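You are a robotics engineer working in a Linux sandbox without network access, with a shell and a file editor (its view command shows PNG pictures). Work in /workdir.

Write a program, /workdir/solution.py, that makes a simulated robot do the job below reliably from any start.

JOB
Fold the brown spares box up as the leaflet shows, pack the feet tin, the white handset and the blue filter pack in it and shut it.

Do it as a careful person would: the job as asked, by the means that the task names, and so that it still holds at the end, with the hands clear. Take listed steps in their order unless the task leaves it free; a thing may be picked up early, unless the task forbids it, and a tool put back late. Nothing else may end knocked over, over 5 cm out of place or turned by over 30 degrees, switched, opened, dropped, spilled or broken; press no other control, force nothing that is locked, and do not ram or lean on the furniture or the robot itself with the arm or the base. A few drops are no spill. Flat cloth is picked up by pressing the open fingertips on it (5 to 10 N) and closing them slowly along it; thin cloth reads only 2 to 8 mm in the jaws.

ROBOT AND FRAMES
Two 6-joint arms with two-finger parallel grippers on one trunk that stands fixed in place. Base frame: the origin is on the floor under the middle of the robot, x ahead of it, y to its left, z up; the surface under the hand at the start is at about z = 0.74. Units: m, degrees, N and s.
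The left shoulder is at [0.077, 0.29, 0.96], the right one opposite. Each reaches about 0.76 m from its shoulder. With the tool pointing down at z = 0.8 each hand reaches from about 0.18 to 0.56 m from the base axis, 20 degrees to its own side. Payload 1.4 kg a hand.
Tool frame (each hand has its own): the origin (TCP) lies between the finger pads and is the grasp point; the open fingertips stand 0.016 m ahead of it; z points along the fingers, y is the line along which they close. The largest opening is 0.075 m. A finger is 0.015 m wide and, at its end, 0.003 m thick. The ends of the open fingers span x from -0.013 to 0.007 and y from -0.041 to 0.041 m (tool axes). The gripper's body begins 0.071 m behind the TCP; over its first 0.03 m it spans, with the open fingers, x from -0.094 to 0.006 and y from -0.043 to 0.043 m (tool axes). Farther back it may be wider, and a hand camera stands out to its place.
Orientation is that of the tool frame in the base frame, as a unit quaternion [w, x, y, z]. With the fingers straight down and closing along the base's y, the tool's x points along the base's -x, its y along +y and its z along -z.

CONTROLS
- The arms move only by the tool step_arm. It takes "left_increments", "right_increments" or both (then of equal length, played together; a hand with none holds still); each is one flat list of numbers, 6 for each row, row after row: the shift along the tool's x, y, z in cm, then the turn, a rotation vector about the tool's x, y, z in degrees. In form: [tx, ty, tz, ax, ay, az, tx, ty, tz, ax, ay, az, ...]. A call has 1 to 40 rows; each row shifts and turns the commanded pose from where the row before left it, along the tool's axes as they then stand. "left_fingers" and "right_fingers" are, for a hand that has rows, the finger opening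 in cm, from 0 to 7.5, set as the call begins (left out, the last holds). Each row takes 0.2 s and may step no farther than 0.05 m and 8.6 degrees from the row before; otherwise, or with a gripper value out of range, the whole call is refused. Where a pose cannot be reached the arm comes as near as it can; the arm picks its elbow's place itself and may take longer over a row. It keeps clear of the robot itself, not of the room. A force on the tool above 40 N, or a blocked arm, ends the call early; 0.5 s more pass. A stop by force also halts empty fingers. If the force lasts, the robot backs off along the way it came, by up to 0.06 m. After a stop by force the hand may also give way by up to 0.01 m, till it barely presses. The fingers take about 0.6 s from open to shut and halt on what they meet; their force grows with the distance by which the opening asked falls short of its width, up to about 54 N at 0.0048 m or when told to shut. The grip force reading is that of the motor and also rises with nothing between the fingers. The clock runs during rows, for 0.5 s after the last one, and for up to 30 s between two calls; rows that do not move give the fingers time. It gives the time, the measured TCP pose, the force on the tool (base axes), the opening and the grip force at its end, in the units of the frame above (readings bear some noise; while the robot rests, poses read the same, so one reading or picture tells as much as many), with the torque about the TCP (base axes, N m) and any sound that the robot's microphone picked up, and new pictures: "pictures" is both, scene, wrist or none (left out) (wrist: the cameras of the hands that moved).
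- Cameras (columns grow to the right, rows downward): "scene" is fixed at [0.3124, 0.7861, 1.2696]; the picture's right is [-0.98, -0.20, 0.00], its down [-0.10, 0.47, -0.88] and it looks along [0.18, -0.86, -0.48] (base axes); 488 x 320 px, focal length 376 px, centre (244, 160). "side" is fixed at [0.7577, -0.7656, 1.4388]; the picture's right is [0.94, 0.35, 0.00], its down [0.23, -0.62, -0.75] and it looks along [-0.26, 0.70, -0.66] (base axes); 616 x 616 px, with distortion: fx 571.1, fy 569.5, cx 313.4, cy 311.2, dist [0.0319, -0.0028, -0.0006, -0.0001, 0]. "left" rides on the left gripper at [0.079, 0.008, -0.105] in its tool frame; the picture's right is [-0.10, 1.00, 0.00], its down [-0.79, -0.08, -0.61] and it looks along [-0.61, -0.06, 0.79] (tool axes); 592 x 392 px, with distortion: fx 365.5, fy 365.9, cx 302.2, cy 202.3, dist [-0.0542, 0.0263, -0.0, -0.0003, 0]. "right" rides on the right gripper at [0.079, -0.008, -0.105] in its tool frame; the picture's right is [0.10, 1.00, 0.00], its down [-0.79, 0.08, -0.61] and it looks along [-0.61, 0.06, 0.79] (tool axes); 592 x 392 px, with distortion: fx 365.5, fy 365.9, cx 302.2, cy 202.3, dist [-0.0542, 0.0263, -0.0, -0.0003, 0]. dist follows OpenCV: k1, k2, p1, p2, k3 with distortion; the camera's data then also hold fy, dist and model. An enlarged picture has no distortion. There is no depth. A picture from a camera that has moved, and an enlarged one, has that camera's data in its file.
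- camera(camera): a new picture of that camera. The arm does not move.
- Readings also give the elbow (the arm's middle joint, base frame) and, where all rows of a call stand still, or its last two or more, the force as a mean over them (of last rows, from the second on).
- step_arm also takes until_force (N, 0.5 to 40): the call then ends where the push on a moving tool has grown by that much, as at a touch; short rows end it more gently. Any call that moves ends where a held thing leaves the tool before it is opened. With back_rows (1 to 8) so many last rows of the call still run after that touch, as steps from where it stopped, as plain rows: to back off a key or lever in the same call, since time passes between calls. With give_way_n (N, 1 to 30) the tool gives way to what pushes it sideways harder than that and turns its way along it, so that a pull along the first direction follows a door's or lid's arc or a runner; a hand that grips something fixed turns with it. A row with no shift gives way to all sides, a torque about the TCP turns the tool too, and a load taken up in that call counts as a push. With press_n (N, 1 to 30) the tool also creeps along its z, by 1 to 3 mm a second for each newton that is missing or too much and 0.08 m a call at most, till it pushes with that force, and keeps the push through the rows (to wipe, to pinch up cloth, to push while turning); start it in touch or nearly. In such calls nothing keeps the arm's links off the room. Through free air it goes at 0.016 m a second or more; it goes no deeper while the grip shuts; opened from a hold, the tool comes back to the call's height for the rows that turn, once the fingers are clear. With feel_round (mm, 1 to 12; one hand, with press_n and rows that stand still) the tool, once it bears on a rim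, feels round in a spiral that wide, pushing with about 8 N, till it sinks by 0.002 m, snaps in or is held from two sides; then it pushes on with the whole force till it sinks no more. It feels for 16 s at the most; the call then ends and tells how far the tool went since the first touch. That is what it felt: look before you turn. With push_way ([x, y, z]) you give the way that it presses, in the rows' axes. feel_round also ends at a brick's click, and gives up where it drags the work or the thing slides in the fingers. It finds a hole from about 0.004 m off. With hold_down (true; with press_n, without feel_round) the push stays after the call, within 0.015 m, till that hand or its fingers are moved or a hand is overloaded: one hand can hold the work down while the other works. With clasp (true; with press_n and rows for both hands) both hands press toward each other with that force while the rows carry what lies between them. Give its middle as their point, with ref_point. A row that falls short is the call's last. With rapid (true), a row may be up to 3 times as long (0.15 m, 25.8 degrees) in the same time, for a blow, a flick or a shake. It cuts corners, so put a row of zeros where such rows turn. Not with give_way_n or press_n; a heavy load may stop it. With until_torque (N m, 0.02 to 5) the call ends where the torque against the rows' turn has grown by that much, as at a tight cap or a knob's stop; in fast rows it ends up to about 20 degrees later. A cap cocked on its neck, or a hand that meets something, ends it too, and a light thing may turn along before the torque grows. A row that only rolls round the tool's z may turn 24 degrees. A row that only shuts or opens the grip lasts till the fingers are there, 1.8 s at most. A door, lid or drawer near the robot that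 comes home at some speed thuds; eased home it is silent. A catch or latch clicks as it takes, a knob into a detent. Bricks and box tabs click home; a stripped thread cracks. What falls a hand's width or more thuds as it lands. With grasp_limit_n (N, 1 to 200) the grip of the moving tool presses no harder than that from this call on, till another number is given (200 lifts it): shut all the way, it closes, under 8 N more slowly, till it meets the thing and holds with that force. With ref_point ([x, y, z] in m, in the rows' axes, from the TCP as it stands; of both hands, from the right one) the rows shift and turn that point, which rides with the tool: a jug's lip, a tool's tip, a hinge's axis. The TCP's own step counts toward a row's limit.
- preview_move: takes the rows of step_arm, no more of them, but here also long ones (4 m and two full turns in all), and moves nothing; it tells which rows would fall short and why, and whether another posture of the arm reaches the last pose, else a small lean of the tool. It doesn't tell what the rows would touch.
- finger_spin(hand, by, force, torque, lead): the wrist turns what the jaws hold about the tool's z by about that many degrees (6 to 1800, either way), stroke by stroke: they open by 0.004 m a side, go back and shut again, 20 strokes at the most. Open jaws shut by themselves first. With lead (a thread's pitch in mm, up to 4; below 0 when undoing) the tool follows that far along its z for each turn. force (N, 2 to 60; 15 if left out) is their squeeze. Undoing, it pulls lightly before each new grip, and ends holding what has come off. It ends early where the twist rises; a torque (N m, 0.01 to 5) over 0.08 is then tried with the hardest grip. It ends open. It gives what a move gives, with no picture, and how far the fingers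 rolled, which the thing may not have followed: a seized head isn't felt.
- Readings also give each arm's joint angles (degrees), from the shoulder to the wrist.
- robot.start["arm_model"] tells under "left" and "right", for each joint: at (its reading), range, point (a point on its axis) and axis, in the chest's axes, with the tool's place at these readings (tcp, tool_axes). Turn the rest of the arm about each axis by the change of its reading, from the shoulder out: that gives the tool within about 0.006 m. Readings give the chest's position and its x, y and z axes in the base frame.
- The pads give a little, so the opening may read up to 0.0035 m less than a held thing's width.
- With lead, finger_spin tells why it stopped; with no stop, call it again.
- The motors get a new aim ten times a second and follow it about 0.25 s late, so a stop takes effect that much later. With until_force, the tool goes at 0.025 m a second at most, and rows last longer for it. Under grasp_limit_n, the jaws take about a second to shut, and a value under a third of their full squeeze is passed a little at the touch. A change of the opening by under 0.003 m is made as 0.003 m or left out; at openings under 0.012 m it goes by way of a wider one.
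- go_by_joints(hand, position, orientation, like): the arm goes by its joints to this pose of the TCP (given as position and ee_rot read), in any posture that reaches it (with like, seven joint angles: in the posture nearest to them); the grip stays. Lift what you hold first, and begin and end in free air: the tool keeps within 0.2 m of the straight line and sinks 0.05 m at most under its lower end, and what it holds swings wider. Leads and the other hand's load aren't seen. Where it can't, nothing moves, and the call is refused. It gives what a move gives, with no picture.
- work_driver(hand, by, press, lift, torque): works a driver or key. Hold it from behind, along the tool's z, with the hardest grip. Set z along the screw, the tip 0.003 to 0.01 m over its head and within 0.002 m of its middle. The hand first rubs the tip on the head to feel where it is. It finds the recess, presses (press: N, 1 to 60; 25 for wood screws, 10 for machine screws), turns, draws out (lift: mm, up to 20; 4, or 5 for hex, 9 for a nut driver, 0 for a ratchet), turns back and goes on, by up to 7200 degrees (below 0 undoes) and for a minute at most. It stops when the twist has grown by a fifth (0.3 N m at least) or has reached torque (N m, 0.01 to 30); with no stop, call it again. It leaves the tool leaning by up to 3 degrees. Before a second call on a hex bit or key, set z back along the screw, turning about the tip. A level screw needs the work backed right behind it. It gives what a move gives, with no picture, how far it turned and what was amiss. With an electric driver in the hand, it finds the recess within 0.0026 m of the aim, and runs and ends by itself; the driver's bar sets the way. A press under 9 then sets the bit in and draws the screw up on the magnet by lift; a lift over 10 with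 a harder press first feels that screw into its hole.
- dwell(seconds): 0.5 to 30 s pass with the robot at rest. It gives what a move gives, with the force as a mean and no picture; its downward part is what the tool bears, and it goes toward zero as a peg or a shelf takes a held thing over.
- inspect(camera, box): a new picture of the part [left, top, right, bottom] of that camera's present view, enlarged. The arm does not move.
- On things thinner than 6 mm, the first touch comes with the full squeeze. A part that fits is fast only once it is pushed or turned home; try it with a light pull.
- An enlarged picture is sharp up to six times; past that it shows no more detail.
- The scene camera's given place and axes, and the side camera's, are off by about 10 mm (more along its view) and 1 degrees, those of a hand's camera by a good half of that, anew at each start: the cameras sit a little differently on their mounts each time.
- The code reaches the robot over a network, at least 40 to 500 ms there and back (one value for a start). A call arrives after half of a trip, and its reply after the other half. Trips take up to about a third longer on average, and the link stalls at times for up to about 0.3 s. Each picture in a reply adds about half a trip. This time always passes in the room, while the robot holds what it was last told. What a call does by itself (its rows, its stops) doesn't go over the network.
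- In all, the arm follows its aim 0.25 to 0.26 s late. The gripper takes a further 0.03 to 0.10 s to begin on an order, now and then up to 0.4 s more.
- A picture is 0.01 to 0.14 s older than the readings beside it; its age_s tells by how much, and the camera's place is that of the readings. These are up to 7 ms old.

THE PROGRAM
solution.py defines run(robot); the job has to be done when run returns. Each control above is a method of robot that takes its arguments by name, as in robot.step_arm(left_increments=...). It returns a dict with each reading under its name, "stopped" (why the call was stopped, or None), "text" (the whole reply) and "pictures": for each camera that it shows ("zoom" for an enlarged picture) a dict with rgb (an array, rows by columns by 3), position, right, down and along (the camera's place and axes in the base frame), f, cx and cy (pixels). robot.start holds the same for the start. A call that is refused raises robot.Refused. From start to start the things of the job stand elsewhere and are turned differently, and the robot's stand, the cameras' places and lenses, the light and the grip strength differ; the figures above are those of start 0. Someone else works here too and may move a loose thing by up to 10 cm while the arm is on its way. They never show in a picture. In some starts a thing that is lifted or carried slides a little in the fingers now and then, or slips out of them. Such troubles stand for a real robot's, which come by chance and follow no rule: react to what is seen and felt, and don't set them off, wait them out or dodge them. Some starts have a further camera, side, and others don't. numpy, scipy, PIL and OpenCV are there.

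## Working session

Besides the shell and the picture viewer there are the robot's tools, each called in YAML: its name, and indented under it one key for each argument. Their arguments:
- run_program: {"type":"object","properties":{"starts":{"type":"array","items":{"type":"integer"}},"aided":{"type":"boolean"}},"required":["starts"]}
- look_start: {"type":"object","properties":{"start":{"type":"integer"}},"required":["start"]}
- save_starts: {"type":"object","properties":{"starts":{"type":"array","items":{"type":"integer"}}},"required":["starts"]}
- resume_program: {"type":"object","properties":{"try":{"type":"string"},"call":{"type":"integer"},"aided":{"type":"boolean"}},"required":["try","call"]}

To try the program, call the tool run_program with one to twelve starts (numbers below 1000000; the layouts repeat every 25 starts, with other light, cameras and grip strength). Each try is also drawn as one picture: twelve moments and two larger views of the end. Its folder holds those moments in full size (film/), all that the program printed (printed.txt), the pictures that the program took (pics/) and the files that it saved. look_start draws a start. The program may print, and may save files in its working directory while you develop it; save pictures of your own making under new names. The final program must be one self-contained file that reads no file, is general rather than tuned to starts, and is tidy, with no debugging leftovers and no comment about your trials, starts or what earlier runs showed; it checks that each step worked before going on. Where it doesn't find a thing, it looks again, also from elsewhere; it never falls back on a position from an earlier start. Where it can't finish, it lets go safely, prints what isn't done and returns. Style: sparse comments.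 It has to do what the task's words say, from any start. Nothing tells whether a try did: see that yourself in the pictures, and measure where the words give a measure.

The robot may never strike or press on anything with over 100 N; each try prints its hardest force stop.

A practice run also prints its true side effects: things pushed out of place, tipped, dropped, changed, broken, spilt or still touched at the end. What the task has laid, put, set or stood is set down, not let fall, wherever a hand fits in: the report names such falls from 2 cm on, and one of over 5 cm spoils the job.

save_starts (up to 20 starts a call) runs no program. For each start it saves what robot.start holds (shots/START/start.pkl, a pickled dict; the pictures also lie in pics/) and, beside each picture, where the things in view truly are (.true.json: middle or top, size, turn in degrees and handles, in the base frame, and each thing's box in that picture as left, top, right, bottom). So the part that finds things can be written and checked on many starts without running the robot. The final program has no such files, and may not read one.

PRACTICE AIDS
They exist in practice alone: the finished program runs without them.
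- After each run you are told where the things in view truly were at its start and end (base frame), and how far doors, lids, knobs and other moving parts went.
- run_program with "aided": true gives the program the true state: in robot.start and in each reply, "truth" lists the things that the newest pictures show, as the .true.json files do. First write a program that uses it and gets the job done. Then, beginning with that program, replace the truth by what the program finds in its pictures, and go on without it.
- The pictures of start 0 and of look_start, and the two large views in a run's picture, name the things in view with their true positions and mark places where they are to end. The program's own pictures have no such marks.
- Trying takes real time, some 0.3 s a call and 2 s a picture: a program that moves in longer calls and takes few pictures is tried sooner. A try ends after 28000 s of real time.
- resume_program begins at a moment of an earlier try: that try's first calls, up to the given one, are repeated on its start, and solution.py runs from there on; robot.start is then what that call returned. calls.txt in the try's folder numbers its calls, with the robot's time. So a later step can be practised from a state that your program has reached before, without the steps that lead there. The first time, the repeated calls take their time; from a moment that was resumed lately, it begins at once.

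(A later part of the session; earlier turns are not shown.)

View /workdir/view/inside_145_147.png

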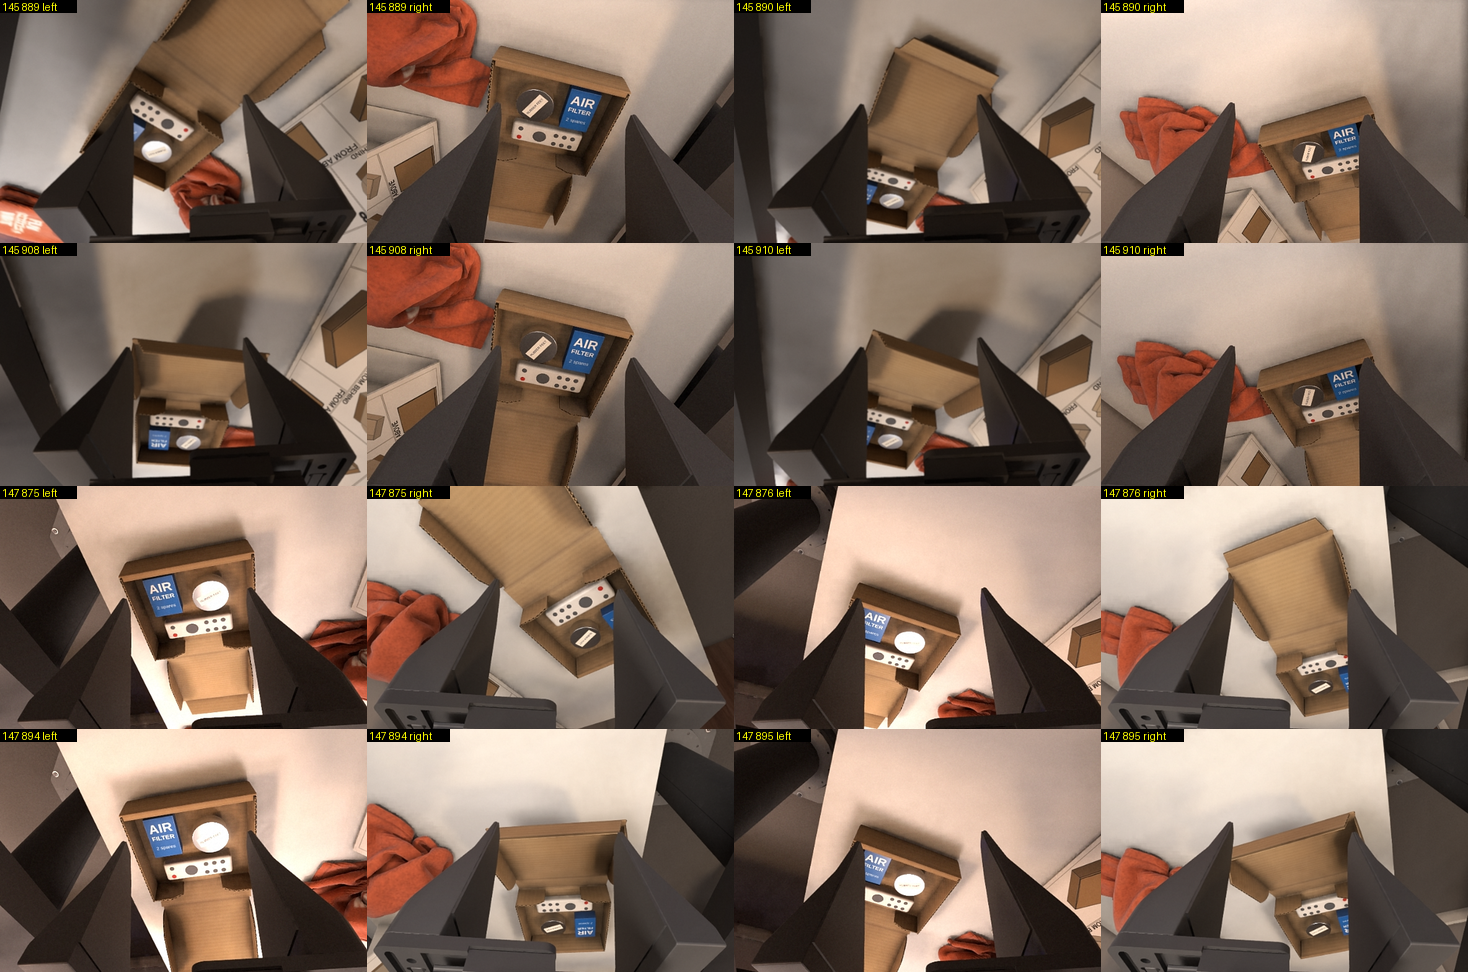

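View /workdir/view/ends_070.png

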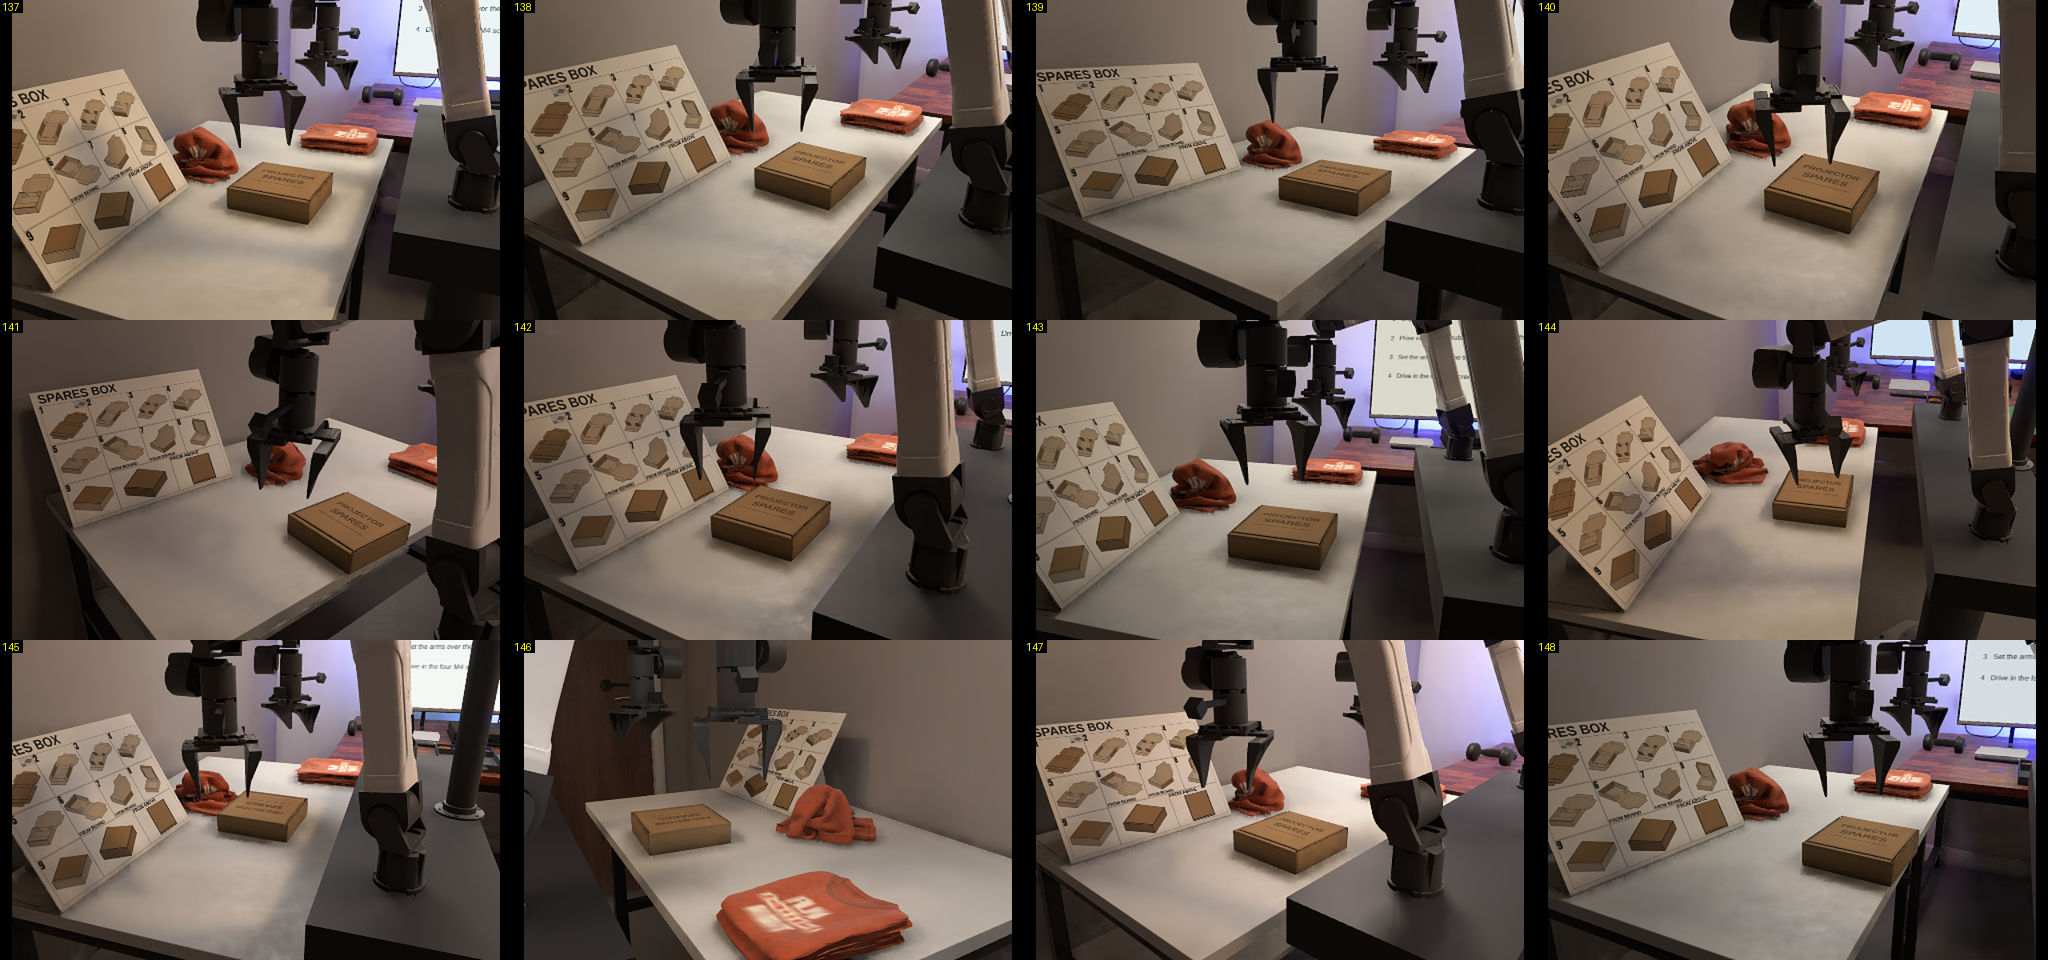

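```bash
cd /workdir; for s in 139 141 142 144 148; do echo == $s; grep -n -i "stop\|limit at" runs/070_start$s/calls.txt | cut -c1-220 | head -3; done; head -3 runs/070_start141/calls.txt | cut -c1-200
```

```text
== 139
== 141
== 142
== 144
== 148
1 0.8 s go_by_joints
2 1.6 s go_by_joints
3 4.9 s step_arm
```

run_program:
  starts: [149,150,151,152,178,154,155,156,157,158,159,160]

```text
start 149: the program ran to its end; ended at 2204 s after 989 calls; force stops 0; side effects: none; picture: runs/071_start149/film.png
truly, at the start (base frame, m): brown spares box middle [0.408, 0.124, 0.741], turned -173.0 degrees; feet tin middle [0.326, 0.359, 0.752], turned 166.0 degrees; brown spares box inside top [0.408, 0.122, 0.743], turned -173.0 degrees; white handset middle [0.479, 0.388, 0.748], turned 23.0 degrees; blue filter pack middle [0.741, -0.34, 0.75], turned -52.0 degrees; brown spares box right lid wing middle [0.336, -0.103, 0.741], turned to 0.0 degrees (shut 90.0, open 0.0); brown spares box right back ear middle [0.313, 0.002, 0.741], turned to 0.0 degrees (shut 90.0, open 0.0); brown spares box lid middle [0.434, -0.088, 0.741], turned to -0.0 degrees (shut 90.0, open 0.0); brown spares box back wall middle [0.421, 0.015, 0.741], turned to -0.0 degrees (shut 90.0, open 0.0); brown spares box right front ear middle [0.286, 0.221, 0.741], turned to -0.0 degrees (shut 90.0, open 0.0); brown spares box lid flap middle [0.446, -0.187, 0.741], turned to 0.0 degrees (shut 90.0, open 0.0); brown spares box wall top middle [0.391, 0.258, 0.741], turned to 0.0 degrees (shut 90.0, open 0.0); brown spares box inner wall middle [0.388, 0.283, 0.741], turned to 0.0 degrees (shut 90.0, open 0.0); brown spares box right side middle [0.299, 0.11, 0.741],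 turned to 0.0 degrees (shut 90.0, open 0.0); brown spares box front wall middle [0.394, 0.232, 0.741], turned to -0.0 degrees (shut 90.0, open 0.0); brown spares box left lid wing middle [0.533, -0.079, 0.741], turned to 0.0 degrees (shut 90.0, open 0.0)
truly, at the end (base frame, m): brown spares box middle [0.397, 0.103, 0.741], turned 178.0 degrees; feet tin middle [0.426, 0.127, 0.755], turned -40.0 degrees; brown spares box inside top [0.397, 0.102, 0.743], turned 178.0 degrees; white handset middle [0.396, 0.057, 0.751], turned 88.0 degrees; blue filter pack middle [0.352, 0.133, 0.753], turned -2.0 degrees; brown spares box wall top middle [0.4, 0.187, 0.787], turned to 86.6 degrees (shut 90.0, open 0.0); brown spares box right front ear middle [0.342, 0.189, 0.764], turned to 89.6 degrees (shut 90.0, open 0.0); brown spares box front wall middle [0.401, 0.19, 0.764], turned to 89.3 degrees (shut 90.0, open 0.0); brown spares box lid flap middle [0.4, 0.178, 0.769], turned to 86.9 degrees (shut 90.0, open 0.0); brown spares box inner wall middle [0.4, 0.183, 0.765], turned to 92.5 degrees (shut 90.0, open 0.0); brown spares box left front ear middle [0.459, 0.184, 0.764], turned to 89.6 degrees (shut 90.0, open 0.0); folded orange t-shirt middle [0.383, -0.408, 0.771], turned -89.0 degrees; folded orange t-shirt middle [0.381, -0.405, 0.75], turned -91.0 degrees; brown spares box lid middle [0.397, 0.096, 0.787], turned to 92.5 degrees (shut 90.0, open 0.0); brown spares box right lid wing middle [0.314, 0.103, 0.77], turned to 87.4 degrees (shut 90.0, open 0.0); brown spares box right side middle [0.31, 0.107, 0.764], turned to 89.1 degrees (shut 90.0, open 0.0)
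truly, parts that move: brown spares box right lid wing turns from 90 (shut) to 0 (open) degrees: 0 at the start, 0 to 156.4 on the way, 87.4 at the end; brown spares box right back ear turns from 90 (shut) to 0 (open) degrees: 0 at the start, -28.5 to 172 on the way, 89.3 at the end; brown spares box lid turns from 90 (shut) to 0 (open) degrees: -0 at the start, -0.4 to 92.5 on the way, 92.5 at the end; brown spares box back wall turns from 90 (shut) to 0 (open) degrees: -0 at the start, -0.4 to 90.6 on the way, 87.1 at the end; brown spares box right front ear turns from 90 (shut) to 0 (open) degrees: -0 at the start, -28.3 to 172 on the way, 89.6 at the end; brown spares box lid flap turns from 90 (shut) to 0 (open) degrees: 0 at the start, 0 to 112.5 on the way, 86.9 at the end; brown spares box wall top turns from 90 (shut) to 0 (open) degrees: 0 at the start, 0 to 98.2 on the way, 86.6 at the end; brown spares box inner wall turns from 90 (shut) to 0 (open) degrees: 0 at the start, -0.2 to 107.8 on the way, 92.5 at the end
Done: finding the box.
Done: freeing it.
Done: folding the sides up.
Done: turning the ears in.
Done: locking the front wall.
Done: folding the lid's wings and flap.
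Done: packing.
Done: shutting the lid.
The box is folded, packed and shut.

start 150: the program ran to its end; ended at 1840 s after 853 calls; force stops 0; side effects: none; picture: runs/071_start150/film.png
truly, at the start (base frame, m): brown spares box middle [0.451, -0.047, 0.742], turned -158.0 degrees; feet tin middle [0.399, 0.304, 0.752], turned -49.0 degrees; brown spares box inside top [0.451, -0.048, 0.744], turned -158.0 degrees; white handset middle [0.643, 0.059, 0.748], turned 117.0 degrees; blue filter pack middle [0.663, -0.431, 0.75], turned -158.0 degrees; brown spares box right back ear middle [0.39, -0.188, 0.742], turned to -0.0 degrees (shut 90.0, open 0.0); brown spares box right side middle [0.349, -0.088, 0.742], turned to 0.1 degrees (shut 90.0, open 0.0); brown spares box right lid wing middle [0.44, -0.285, 0.742], turned to 0.0 degrees (shut 90.0, open 0.0); brown spares box right front ear middle [0.308, 0.016, 0.742], turned to 0.0 degrees (shut 90.0, open 0.0); brown spares box back wall middle [0.492, -0.148, 0.742], turned to 0.0 degrees (shut 90.0, open 0.0); brown spares box inner wall middle [0.391, 0.102, 0.742], turned to -0.0 degrees (shut 90.0, open 0.0); brown spares box wall top middle [0.4, 0.079, 0.742], turned to -0.0 degrees (shut 90.0, open 0.0); brown spares box front wall middle [0.41, 0.055, 0.742], turned to -0.0 degrees (shut 90.0, open 0.0); brown spares box lid middle [0.531, -0.245, 0.742], turned to -0.0 degrees (shut 90.0, open 0.0); brown spares box left back ear middle [0.592, -0.107, 0.743], turned to -0.0 degrees (shut 90.0, open 0.0); brown spares box lid flap middle [0.568, -0.337, 0.742], turned to -0.0 degrees (shut 90.0, open 0.0)
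truly, at the end (base frame, m): brown spares box middle [0.398, 0.087, 0.741], turned -177.0 degrees; feet tin middle [0.424, 0.111, 0.755], turned -140.0 degrees; brown spares box inside top [0.398, 0.085, 0.743], turned -177.0 degrees; white handset middle [0.402, 0.043, 0.751], turned 92.0 degrees; blue filter pack middle [0.352, 0.109, 0.753], turned 4.0 degrees; brown spares box wall top middle [0.393, 0.17, 0.787], turned to 89.7 degrees (shut 90.0, open 0.0); brown spares box front wall middle [0.393, 0.173, 0.764], turned to 89.3 degrees (shut 90.0, open 0.0); brown spares box right front ear middle [0.335, 0.167, 0.764], turned to 89.6 degrees (shut 90.0, open 0.0); brown spares box lid flap middle [0.394, 0.162, 0.769], turned to 86.8 degrees (shut 90.0, open 0.0); brown spares box inner wall middle [0.393, 0.166, 0.764], turned to 89.4 degrees (shut 90.0, open 0.0); brown spares box left front ear middle [0.451, 0.173, 0.764], turned to 89.6 degrees (shut 90.0, open 0.0); brown spares box lid middle [0.398, 0.079, 0.787], turned to 92.6 degrees (shut 90.0, open 0.0); brown spares box right lid wing middle [0.316, 0.078, 0.769], turned to 89.8 degrees (shut 90.0, open 0.0); brown spares box right side middle [0.311, 0.082, 0.764], turned to 89.1 degrees (shut 90.0, open 0.0); brown spares box left lid wing middle [0.481, 0.087, 0.769], turned to 88.1 degrees (shut 90.0, open 0.0); brown spares box left side middle [0.485, 0.091, 0.764], turned to 89.2 degrees (shut 90.0, open 0.0)
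truly, parts that move: brown spares box right back ear turns from 90 (shut) to 0 (open) degrees: -0 at the start, -40 to 172 on the way, 89.3 at the end; brown spares box right side turns from 90 (shut) to 0 (open) degrees: 0.1 at the start, 0.1 to 152.1 on the way, 89.1 at the end; brown spares box right lid wing turns from 90 (shut) to 0 (open) degrees: 0 at the start, 0 to 165.3 on the way, 89.8 at the end; brown spares box right front ear turns from 90 (shut) to 0 (open) degrees: 0 at the start, -39.5 to 172 on the way, 89.6 at the end; brown spares box back wall turns from 90 (shut) to 0 (open) degrees: 0 at the start, -0.1 to 90.6 on the way, 87.1 at the end; brown spares box inner wall turns from 90 (shut) to 0 (open) degrees: -0 at the start, -0.1 to 110.2 on the way, 89.4 at the end; brown spares box wall top turns from 90 (shut) to 0 (open) degrees: -0 at the start, -0 to 97.5 on the way, 89.7 at the end; brown spares box front wall turns from 90 (shut) to 0 (open) degrees: -0 at the start, -0.1 to 90 on the way, 89.3 at the end
Done: finding the box.
Done: freeing it.
Done: folding the sides up.
Done: turning the ears in.
Done: locking the front wall.
Done: folding the lid's wings and flap.
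Done: packing.
Done: shutting the lid.
The box is folded, packed and shut.

start 151: the program ran to its end; ended at 1781 s after 795 calls; force stops 0; side effects: none; picture: runs/071_start151/film.png
truly, at the start (base frame, m): brown spares box middle [0.443, 0.077, 0.741], turned 173.0 degrees; feet tin middle [0.393, 0.348, 0.752], turned 29.0 degrees; brown spares box inside top [0.442, 0.075, 0.743], turned 173.0 degrees; white handset middle [0.449, 0.454, 0.748], turned 94.0 degrees; blue filter pack middle [0.602, -0.309, 0.75], turned -2.0 degrees; brown spares box right back ear middle [0.321, -0.018, 0.741], turned to 0.0 degrees (shut 90.0, open 0.0); brown spares box right lid wing middle [0.318, -0.126, 0.741], turned to 0.0 degrees (shut 90.0, open 0.0); brown spares box right side middle [0.334, 0.09, 0.741], turned to 0.0 degrees (shut 90.0, open 0.0); brown spares box back wall middle [0.43, -0.031, 0.741], turned to -0.0 degrees (shut 90.0, open 0.0); brown spares box right front ear middle [0.348, 0.201, 0.741], turned to -0.0 degrees (shut 90.0, open 0.0); brown spares box lid middle [0.417, -0.135, 0.741], turned to -0.0 degrees (shut 90.0, open 0.0); brown spares box wall top middle [0.459, 0.211, 0.741], turned to 0.0 degrees (shut 90.0, open 0.0); brown spares box inner wall middle [0.462, 0.237, 0.741], turned to 0.0 degrees (shut 90.0, open 0.0); brown spares box front wall middle [0.456, 0.186, 0.741], turned to -0.0 degrees (shut 90.0, open 0.0); brown spares box lid flap middle [0.405, -0.233, 0.741], turned to 0.0 degrees (shut 90.0, open 0.0); brown spares box left back ear middle [0.538, -0.044, 0.741], turned to 0.0 degrees (shut 90.0, open 0.0)
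truly, at the end (base frame, m): brown spares box middle [0.416, 0.106, 0.741], turned -180.0 degrees; feet tin middle [0.447, 0.13, 0.755], turned -155.0 degrees; brown spares box inside top [0.416, 0.104, 0.743], turned -180.0 degrees; white handset middle [0.418, 0.058, 0.751], turned 91.0 degrees; blue filter pack middle [0.371, 0.135, 0.753], turned 1.0 degrees; brown spares box wall top middle [0.415, 0.189, 0.787], turned to 90.0 degrees (shut 90.0, open 0.0); brown spares box right front ear middle [0.357, 0.188, 0.764], turned to 89.6 degrees (shut 90.0, open 0.0); brown spares box front wall middle [0.415, 0.192, 0.764], turned to 89.3 degrees (shut 90.0, open 0.0); brown spares box lid flap middle [0.415, 0.181, 0.769], turned to 86.8 degrees (shut 90.0, open 0.0); brown spares box inner wall middle [0.415, 0.185, 0.764], turned to 89.1 degrees (shut 90.0, open 0.0); brown spares box left front ear middle [0.473, 0.189, 0.764], turned to 89.6 degrees (shut 90.0, open 0.0); folded orange t-shirt middle [0.433, -0.408, 0.771], turned -89.0 degrees; folded orange t-shirt middle [0.431, -0.405, 0.75], turned -91.0 degrees; brown spares box lid middle [0.416, 0.098, 0.787], turned to 92.7 degrees (shut 90.0, open 0.0); brown spares box right lid wing middle [0.333, 0.101, 0.769], turned to 87.8 degrees (shut 90.0, open 0.0); brown spares box right side middle [0.329, 0.105, 0.764], turned to 89.2 degrees (shut 90.0, open 0.0)
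truly, parts that move: brown spares box right back ear turns from 90 (shut) to 0 (open) degrees: 0 at the start, -46.9 to 172 on the way, 89.3 at the end; brown spares box right lid wing turns from 90 (shut) to 0 (open) degrees: 0 at the start, 0 to 161.8 on the way, 87.8 at the end; brown spares box right side turns from 90 (shut) to 0 (open) degrees: 0 at the start, 0 to 154.3 on the way, 89.2 at the end; brown spares box back wall turns from 90 (shut) to 0 (open) degrees: -0 at the start, -0.1 to 90.6 on the way, 87.1 at the end; brown spares box right front ear turns from 90 (shut) to 0 (open) degrees: -0 at the start, -46.5 to 172 on the way, 89.6 at the end; brown spares box lid turns from 90 (shut) to 0 (open) degrees: -0 at the start, -0.4 to 92.7 on the way, 92.7 at the end; brown spares box wall top turns from 90 (shut) to 0 (open) degrees: 0 at the start, 0 to 97.8 on the way, 90 at the end; brown spares box inner wall turns from 90 (shut) to 0 (open) degrees: 0 at the start, -0.1 to 108.5 on the way, 89.1 at the end
Done: finding the box.
Done: freeing it.
Done: folding the sides up.
Done: turning the ears in.
Done: locking the front wall.
Done: folding the lid's wings and flap.
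Done: packing.
Done: shutting the lid.
The box is folded, packed and shut.

start 152: the program ran to its end; ended at 517 s after 230 calls; force stops 5, the hardest at 40 N; side effects: ft tee was pushed out of place; picture: runs/071_start152/film.png
truly, at the start (base frame, m): brown spares box middle [0.486, -0.096, 0.743], turned -153.0 degrees; feet tin middle [0.347, 0.265, 0.752], turned -26.0 degrees; brown spares box inside top [0.487, -0.098, 0.744], turned -153.0 degrees; white handset middle [0.562, 0.229, 0.748], turned -47.0 degrees; blue filter pack middle [0.683, -0.515, 0.75], turned -149.0 degrees; brown spares box right side middle [0.389, -0.146, 0.742], turned to 0.1 degrees (shut 90.0, open 0.0); brown spares box right back ear middle [0.438, -0.243, 0.742], turned to -0.0 degrees (shut 90.0, open 0.0); brown spares box right front ear middle [0.338, -0.046, 0.742], turned to 0.1 degrees (shut 90.0, open 0.0); brown spares box back wall middle [0.536, -0.194, 0.743], turned to 0.0 degrees (shut 90.0, open 0.0); brown spares box right lid wing middle [0.496, -0.334, 0.742], turned to -0.0 degrees (shut 90.0, open 0.0); brown spares box front wall middle [0.436, 0.001, 0.743], turned to -0.0 degrees (shut 90.0, open 0.0); brown spares box inner wall middle [0.413, 0.047, 0.742], turned to -0.0 degrees (shut 90.0, open 0.0); brown spares box wall top middle [0.424, 0.024, 0.743], turned to -0.0 degrees (shut 90.0, open 0.0); brown spares box lid middle [0.583, -0.286, 0.743], turned to -0.3 degrees (shut 90.0, open 0.0); brown spares box left side middle [0.583, -0.047, 0.744], turned to 0.0 degrees (shut 90.0, open 0.0); brown spares box left back ear middle [0.632, -0.143, 0.744], turned to -0.0 degrees (shut 90.0, open 0.0)
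truly, at the end (base frame, m): brown spares box middle [0.511, -0.129, 0.742], turned 167.0 degrees; feet tin middle [0.347, 0.265, 0.752], turned -26.0 degrees; brown spares box inside top [0.511, -0.13, 0.743], turned 167.0 degrees; white handset middle [0.562, 0.229, 0.748], turned -47.0 degrees; blue filter pack middle [0.683, -0.515, 0.75], turned -149.0 degrees; brown spares box lid middle [0.462, -0.336, 0.741], turned to 0.0 degrees (shut 90.0, open 0.0); brown spares box right lid wing middle [0.364, -0.316, 0.742], turned to 1.1 degrees (shut 90.0, open 0.0); brown spares box back wall middle [0.486, -0.235, 0.741], turned to -0.0 degrees (shut 90.0, open 0.0); brown spares box left lid wing middle [0.557, -0.362, 0.742], turned to 1.1 degrees (shut 90.0, open 0.0); brown spares box lid flap middle [0.438, -0.433, 0.741], turned to -0.0 degrees (shut 90.0, open 0.0); brown spares box right back ear middle [0.38, -0.209, 0.742], turned to 1.3 degrees (shut 90.0, open 0.0); brown spares box left back ear middle [0.592, -0.26, 0.742], turned to 0.0 degrees (shut 90.0, open 0.0); folded orange t-shirt middle [0.429, -0.537, 0.773], turned -99.0 degrees; folded orange t-shirt middle [0.426, -0.538, 0.752], turned -102.0 degrees; brown spares box right side middle [0.405, -0.103, 0.742], turned to 0.0 degrees (shut 90.0, open 0.0); brown spares box left side middle [0.617, -0.154, 0.742], turned to 0.0 degrees (shut 90.0, open 0.0)
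truly, parts that move: brown spares box right side turns from 90 (shut) to 0 (open) degrees: 0.1 at the start, -0 to 0.7 on the way, 0 at the end; brown spares box right back ear turns from 90 (shut) to 0 (open) degrees: -0 at the start, -0 to 1.4 on the way, 1.3 at the end; brown spares box right front ear turns from 90 (shut) to 0 (open) degrees: 0.1 at the start, 0.1 to 1.3 on the way, 1.2 at the end; brown spares box back wall turns from 90 (shut) to 0 (open) degrees: 0 at the start, -0.1 to 0.9 on the way, -0 at the end; brown spares box right lid wing turns from 90 (shut) to 0 (open) degrees: -0 at the start, -0 to 1.1 on the way, 1.1 at the end; brown spares box front wall turns from 90 (shut) to 0 (open) degrees: -0 at the start, -0 to 0.5 on the way, 0.5 at the end; brown spares box inner wall turns from 90 (shut) to 0 (open) degrees: -0 at the start, -0.1 to -0 on the way, -0.1 at the end; brown spares box wall top turns from 90 (shut) to 0 (open) degrees: -0 at the start, -0.1 to -0 on the way, -0.1 at the end
Done: finding the box.
pulling cloth off the box: stopped in row 4 (left hand): the force on the tool passed its limit at 40 N (the readings are from after the stop); the commanded pose is now the measured one
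pulling cloth off the box: stopped in row 5 (left hand): the force on the tool passed its limit at 40 N (the readings are from after the stop); the commanded pose is now the measured one
pulling cloth off the box: stopped in row 4 (left hand): the force on the tool passed its limit at 40 N (the readings are from after the stop); the commanded pose is now the measured one
sliding the box: stopped in row 7 (left hand): the force on the tool passed its limit at 40 N (the readings are from after the stop); the commanded pose is now the measured one
pulling cloth off the box: stopped in row 6 (left hand): the force on the tool passed its limit at 40 N (the readings are from after the stop); the commanded pose is now the measured one
Gave up: getting the cloth off the box. Not done: freeing it, folding the sides up, turning the ears in, locking the front wall, folding the lid's wings and flap, packing, shutting the lid.

start 178: the program ran to its end; ended at 1751 s after 822 calls; force stops 0; side effects: none; picture: runs/071_start178/film.png
truly, at the start (base frame, m): brown spares box middle [0.321, 0.081, 0.741], turned -176.0 degrees; feet tin middle [0.461, 0.286, 0.752], turned 37.0 degrees; brown spares box inside top [0.321, 0.079, 0.743], turned -176.0 degrees; white handset middle [0.391, 0.383, 0.748], turned 98.0 degrees; blue filter pack middle [0.599, -0.431, 0.75], turned 82.0 degrees; brown spares box front wall middle [0.313, 0.19, 0.741], turned to -0.0 degrees (shut 90.0, open 0.0); brown spares box wall top middle [0.311, 0.216, 0.741], turned to 0.0 degrees (shut 90.0, open 0.0); brown spares box inner wall middle [0.309, 0.241, 0.741], turned to 0.0 degrees (shut 90.0, open 0.0); brown spares box left front ear middle [0.421, 0.2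, 0.741], turned to -0.0 degrees (shut 90.0, open 0.0); brown spares box left side middle [0.429, 0.089, 0.741], turned to 0.0 degrees (shut 90.0, open 0.0); brown spares box right front ear middle [0.204, 0.185, 0.741], turned to -0.0 degrees (shut 90.0, open 0.0); brown spares box right back ear middle [0.22, -0.035, 0.741], turned to 0.0 degrees (shut 90.0, open 0.0); brown spares box back wall middle [0.328, -0.028, 0.741], turned to -0.0 degrees (shut 90.0, open 0.0); brown spares box right side middle [0.212, 0.073, 0.741], turned to 0.0 degrees (shut 90.0, open 0.0); brown spares box right lid wing middle [0.237, -0.142, 0.741], turned to 0.0 degrees (shut 90.0, open 0.0); brown spares box lid middle [0.336, -0.132, 0.741], turned to -0.0 degrees (shut 90.0, open 0.0)
truly, at the end (base frame, m): brown spares box middle [0.392, 0.062, 0.741], turned 180.0 degrees; feet tin middle [0.42, 0.087, 0.755], turned -18.0 degrees; brown spares box inside top [0.392, 0.06, 0.743], turned 180.0 degrees; white handset middle [0.389, 0.016, 0.751], turned 90.0 degrees; blue filter pack middle [0.345, 0.095, 0.753], turned -179.0 degrees; brown spares box wall top middle [0.392, 0.145, 0.787], turned to 89.7 degrees (shut 90.0, open 0.0); brown spares box front wall middle [0.392, 0.149, 0.764], turned to 89.3 degrees (shut 90.0, open 0.0); brown spares box lid flap middle [0.392, 0.137, 0.769], turned to 86.9 degrees (shut 90.0, open 0.0); brown spares box inner wall middle [0.392, 0.142, 0.764], turned to 89.4 degrees (shut 90.0, open 0.0); brown spares box left front ear middle [0.451, 0.145, 0.764], turned to 89.6 degrees (shut 90.0, open 0.0); folded orange t-shirt middle [0.333, -0.458, 0.771], turned -89.0 degrees; folded orange t-shirt middle [0.331, -0.455, 0.75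], turned -91.0 degrees; brown spares box lid middle [0.392, 0.055, 0.787], turned to 92.6 degrees (shut 90.0, open 0.0); brown spares box right lid wing middle [0.31, 0.058, 0.77], turned to 87.6 degrees (shut 90.0, open 0.0); brown spares box right side middle [0.306, 0.062, 0.764], turned to 89.2 degrees (shut 90.0, open 0.0); brown spares box back wall middle [0.392, -0.026, 0.764], turned to 87.1 degrees (shut 90.0, open 0.0)
truly, parts that move: brown spares box front wall turns from 90 (shut) to 0 (open) degrees: -0 at the start, -0.1 to 90.5 on the way, 89.3 at the end; brown spares box wall top turns from 90 (shut) to 0 (open) degrees: 0 at the start, 0 to 97.6 on the way, 89.7 at the end; brown spares box inner wall turns from 90 (shut) to 0 (open) degrees: 0 at the start, -0.2 to 110.5 on the way, 89.4 at the end; brown spares box left front ear turns from 90 (shut) to 0 (open) degrees: -0 at the start, -61.2 to 172 on the way, 89.6 at the end; brown spares box left side turns from 90 (shut) to 0 (open) degrees: 0 at the start, 0 to 158.7 on the way, 89.2 at the end; brown spares box right front ear turns from 90 (shut) to 0 (open) degrees: -0 at the start, -46.5 to 172 on the way, 89.6 at the end; brown spares box right back ear turns from 90 (shut) to 0 (open) degrees: 0 at the start, -46.9 to 172 on the way, 89.3 at the end; brown spares box back wall turns from 90 (shut) to 0 (open) degrees: -0 at the start, -0.1 to 90.6 on the way, 87.1 at the end
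Done: finding the box.
Done: freeing it.
Done: folding the sides up.
Done: turning the ears in.
Done: locking the front wall.
Done: folding the lid's wings and flap.
Done: packing.
Done: shutting the lid.
The box is folded, packed and shut.

start 154: the program ran to its end; ended at 1685 s after 844 calls; force stops 0; side effects: none; picture: runs/071_start154/film.png
truly, at the start (base frame, m): brown spares box middle [0.376, 0.128, 0.741], turned -176.0 degrees; feet tin middle [0.429, 0.456, 0.752], turned 81.0 degrees; brown spares box inside top [0.376, 0.126, 0.743], turned -176.0 degrees; white handset middle [0.567, 0.338, 0.748], turned -6.0 degrees; blue filter pack middle [0.561, -0.25, 0.75], turned -161.0 degrees; brown spares box right back ear middle [0.275, 0.012, 0.741], turned to 0.0 degrees (shut 90.0, open 0.0); brown spares box right lid wing middle [0.292, -0.094, 0.741], turned to 0.0 degrees (shut 90.0, open 0.0); brown spares box right front ear middle [0.26, 0.232, 0.741], turned to -0.0 degrees (shut 90.0, open 0.0); brown spares box wall top middle [0.367, 0.263, 0.741], turned to 0.0 degrees (shut 90.0, open 0.0); brown spares box inner wall middle [0.365, 0.288, 0.741], turned to 0.0 degrees (shut 90.0, open 0.0); brown spares box front wall middle [0.369, 0.237, 0.741], turned to -0.0 degrees (shut 90.0, open 0.0); brown spares box back wall middle [0.383, 0.019, 0.741], turned to -0.0 degrees (shut 90.0, open 0.0); brown spares box lid middle [0.39, -0.085, 0.741], turned to -0.0 degrees (shut 90.0, open 0.0); brown spares box right side middle [0.267, 0.121, 0.741], turned to 0.0 degrees (shut 90.0, open 0.0); brown spares box lid flap middle [0.397, -0.184, 0.741], turned to 0.0 degrees (shut 90.0, open 0.0); brown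 spares box left front ear middle [0.477, 0.247, 0.741], turned to -0.0 degrees (shut 90.0, open 0.0)
truly, at the end (base frame, m): brown spares box middle [0.395, 0.119, 0.741], turned 178.0 degrees; feet tin middle [0.423, 0.14, 0.755], turned -82.0 degrees; brown spares box inside top [0.395, 0.117, 0.743], turned 178.0 degrees; white handset middle [0.39, 0.074, 0.751], turned -92.0 degrees; blue filter pack middle [0.353, 0.148, 0.753], turned -2.0 degrees; brown spares box wall top middle [0.398, 0.202, 0.787], turned to 87.6 degrees (shut 90.0, open 0.0); brown spares box right front ear middle [0.34, 0.204, 0.764], turned to 89.6 degrees (shut 90.0, open 0.0); brown spares box front wall middle [0.398, 0.205, 0.764], turned to 89.3 degrees (shut 90.0, open 0.0); brown spares box lid flap middle [0.398, 0.194, 0.769], turned to 86.8 degrees (shut 90.0, open 0.0); brown spares box inner wall middle [0.398, 0.198, 0.765], turned to 91.5 degrees (shut 90.0, open 0.0); brown spares box left front ear middle [0.456, 0.2, 0.764], turned to 89.6 degrees (shut 90.0, open 0.0); folded orange t-shirt middle [0.383, -0.408, 0.771], turned -89.0 degrees; folded orange t-shirt middle [0.381, -0.405, 0.75], turned -91.0 degrees; brown spares box lid middle [0.395, 0.111, 0.787], turned to 92.7 degrees (shut 90.0, open 0.0); brown spares box right lid wing middle [0.312, 0.118, 0.769], turned to 87.5 degrees (shut 90.0, open 0.0); brown spares box right side middle [0.308, 0.122, 0.764], turned to 89.1 degrees (shut 90.0, open 0.0)
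truly, parts that move: brown spares box right back ear turns from 90 (shut) to 0 (open) degrees: 0 at the start, -29.3 to 172 on the way, 89.3 at the end; brown spares box right lid wing turns from 90 (shut) to 0 (open) degrees: 0 at the start, 0 to 160.2 on the way, 87.5 at the end; brown spares box right front ear turns from 90 (shut) to 0 (open) degrees: -0 at the start, -29 to 172 on the way, 89.6 at the end; brown spares box wall top turns from 90 (shut) to 0 (open) degrees: 0 at the start, 0 to 98.1 on the way, 87.6 at the end; brown spares box inner wall turns from 90 (shut) to 0 (open) degrees: 0 at the start, -0.1 to 107.8 on the way, 91.5 at the end; brown spares box front wall turns from 90 (shut) to 0 (open) degrees: -0 at the start, -0.1 to 90.6 on the way, 89.3 at the end; brown spares box back wall turns from 90 (shut) to 0 (open) degrees: -0 at the start, -0.1 to 90.6 on the way, 87.1 at the end; brown spares box lid turns from 90 (shut) to 0 (open) degrees: -0 at the start, -0.4 to 92.7 on the way, 92.7 at the end
Done: finding the box.
Done: freeing it.
Done: folding the sides up.
Done: turning the ears in.
Done: locking the front wall.
Done: folding the lid's wings and flap.
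Done: packing.
Done: shutting the lid.
The box is folded, packed and shut.

start 155: the program ran to its end; ended at 1823 s after 773 calls; force stops 1, the hardest at 40 N; side effects: none; picture: runs/071_start155/film.png
truly, at the start (base frame, m): brown spares box middle [0.375, -0.078, 0.741], turned -9.0 degrees; feet tin middle [0.53, 0.306, 0.752], turned -3.0 degrees; brown spares box inside top [0.376, -0.076, 0.743], turned -9.0 degrees; white handset middle [0.319, 0.347, 0.748], turned -96.0 degrees; blue filter pack middle [0.645, -0.396, 0.75], turned 90.0 degrees; brown spares box left lid wing middle [0.313, 0.152, 0.741], turned to 0.0 degrees (shut 90.0, open 0.0); brown spares box lid middle [0.41, 0.133, 0.741], turned to -0.0 degrees (shut 90.0, open 0.0); brown spares box left side middle [0.268, -0.06, 0.741], turned to 0.0 degrees (shut 90.0, open 0.0); brown spares box left front ear middle [0.249, -0.17, 0.741], turned to -0.0 degrees (shut 90.0, open 0.0); brown spares box front wall middle [0.357, -0.185, 0.741], turned to -0.0 degrees (shut 90.0, open 0.0); brown spares box lid flap middle [0.427, 0.231, 0.741], turned to 0.0 degrees (shut 90.0, open 0.0); brown spares box wall top middle [0.353, -0.211, 0.741], turned to 0.0 degrees (shut 90.0, open 0.0); brown spares box inner wall middle [0.349, -0.236, 0.741], turned to 0.0 degrees (shut 90.0, open 0.0); brown spares box back wall middle [0.393, 0.03, 0.741], turned to -0.0 degrees (shut 90.0, open 0.0); brown spares box left back ear middle [0.286, 0.047, 0.741], turned to 0.0 degrees (shut 90.0, open 0.0); brown spares box right lid wing middle [0.509, 0.119, 0.741], turned to 0.0 degrees (shut 90.0, open 0.0)
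truly, at the end (base frame, m): brown spares box middle [0.383, -0.097, 0.741], turned 3.0 degrees; feet tin middle [0.409, -0.123, 0.755], turned -117.0 degrees; brown spares box inside top [0.383, -0.096, 0.743], turned 3.0 degrees; white handset middle [0.378, -0.056, 0.751], turned -89.0 degrees; blue filter pack middle [0.341, -0.126, 0.753], turned -177.0 degrees; brown spares box wall top middle [0.387, -0.181, 0.787], turned to 89.2 degrees (shut 90.0, open 0.0); brown spares box left front ear middle [0.328, -0.183, 0.764], turned to 89.6 degrees (shut 90.0, open 0.0); folded orange t-shirt middle [0.387, -0.455, 0.771], turned -87.0 degrees; brown spares box front wall middle [0.387, -0.184, 0.764], turned to 89.3 degrees (shut 90.0, open 0.0); brown spares box lid flap middle [0.386, -0.173, 0.769], turned to 86.8 degrees (shut 90.0, open 0.0); brown spares box inner wall middle [0.387, -0.177, 0.764], turned to 89.9 degrees (shut 90.0, open 0.0); folded orange t-shirt middle [0.381, -0.455, 0.75], turned -91.0 degrees; brown spares box right front ear middle [0.445, -0.178, 0.764], turned to 89.6 degrees (shut 90.0, open 0.0); brown spares box lid middle [0.383, -0.09, 0.787], turned to 92.6 degrees (shut 90.0, open 0.0); brown spares box left lid wing middle [0.3, -0.097, 0.769], turned to 87.9 degrees (shut 90.0, open 0.0); brown spares box left side middle [0.296, -0.101, 0.764], turned to 89.1 degrees (shut 90.0, open 0.0)
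truly, parts that move: brown spares box left lid wing turns from 90 (shut) to 0 (open) degrees: 0 at the start, 0 to 161.7 on the way, 87.9 at the end; brown spares box lid turns from 90 (shut) to 0 (open) degrees: -0 at the start, -0.4 to 92.6 on the way, 92.6 at the end; brown spares box left side turns from 90 (shut) to 0 (open) degrees: 0 at the start, 0 to 156.1 on the way, 89.1 at the end; brown spares box left front ear turns from 90 (shut) to 0 (open) degrees: -0 at the start, -52.7 to 172 on the way, 89.6 at the end; brown spares box front wall turns from 90 (shut) to 0 (open) degrees: -0 at the start, -0.1 to 89.9 on the way, 89.3 at the end; brown spares box lid flap turns from 90 (shut) to 0 (open) degrees: 0 at the start, 0 to 113.4 on the way, 86.8 at the end; brown spares box wall top turns from 90 (shut) to 0 (open) degrees: 0 at the start, 0 to 97 on the way, 89.2 at the end; brown spares box inner wall turns from 90 (shut) to 0 (open) degrees: 0 at the start, -0.1 to 109.1 on the way, 89.9 at the end
Done: finding the box.
Done: freeing it.
Done: folding the sides up.
Done: turning the ears in.
Done: locking the front wall.
Done: folding the lid's wings and flap.
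Done: packing.
Done: shutting the lid.
The box is folded, packed and shut.

start 156: the program ran to its end; ended at 2010 s after 967 calls; force stops 1, the hardest at 40 N; side effects: none; picture: runs/071_start156/film.png
truly, at the start (base frame, m): brown spares box middle [0.431, 0.081, 0.741], turned -167.0 degrees; feet tin middle [0.407, 0.351, 0.752], turned 27.0 degrees; brown spares box inside top [0.432, 0.079, 0.743], turned -167.0 degrees; white handset middle [0.618, 0.263, 0.748], turned -150.0 degrees; blue filter pack middle [0.748, -0.3, 0.75], turned 41.0 degrees; brown spares box right back ear middle [0.349, -0.049, 0.741], turned to 0.0 degrees (shut 90.0, open 0.0); brown spares box inner wall middle [0.397, 0.238, 0.741], turned to 0.0 degrees (shut 90.0, open 0.0); brown spares box wall top middle [0.402, 0.213, 0.741], turned to 0.0 degrees (shut 90.0, open 0.0); brown spares box right lid wing middle [0.381, -0.151, 0.741], turned to 0.0 degrees (shut 90.0, open 0.0); brown spares box front wall middle [0.408, 0.188, 0.741], turned to -0.0 degrees (shut 90.0, open 0.0); brown spares box right front ear middle [0.301, 0.167, 0.741], turned to -0.0 degrees (shut 90.0, open 0.0); brown spares box right side middle [0.325, 0.057, 0.741], turned to 0.0 degrees (shut 90.0, open 0.0); brown spares box back wall middle [0.455, -0.026, 0.741], turned to -0.0 degrees (shut 90.0, open 0.0); brown spares box lid middle [0.478, -0.127, 0.741], turned to -0.0 degrees (shut 90.0, open 0.0); brown spares box left front ear middle [0.514, 0.214, 0.741], turned to -0.0 degrees (shut 90.0, open 0.0); brown spares box lid flap middle [0.499, -0.224, 0.741], turned to 0.0 degrees (shut 90.0, open 0.0)
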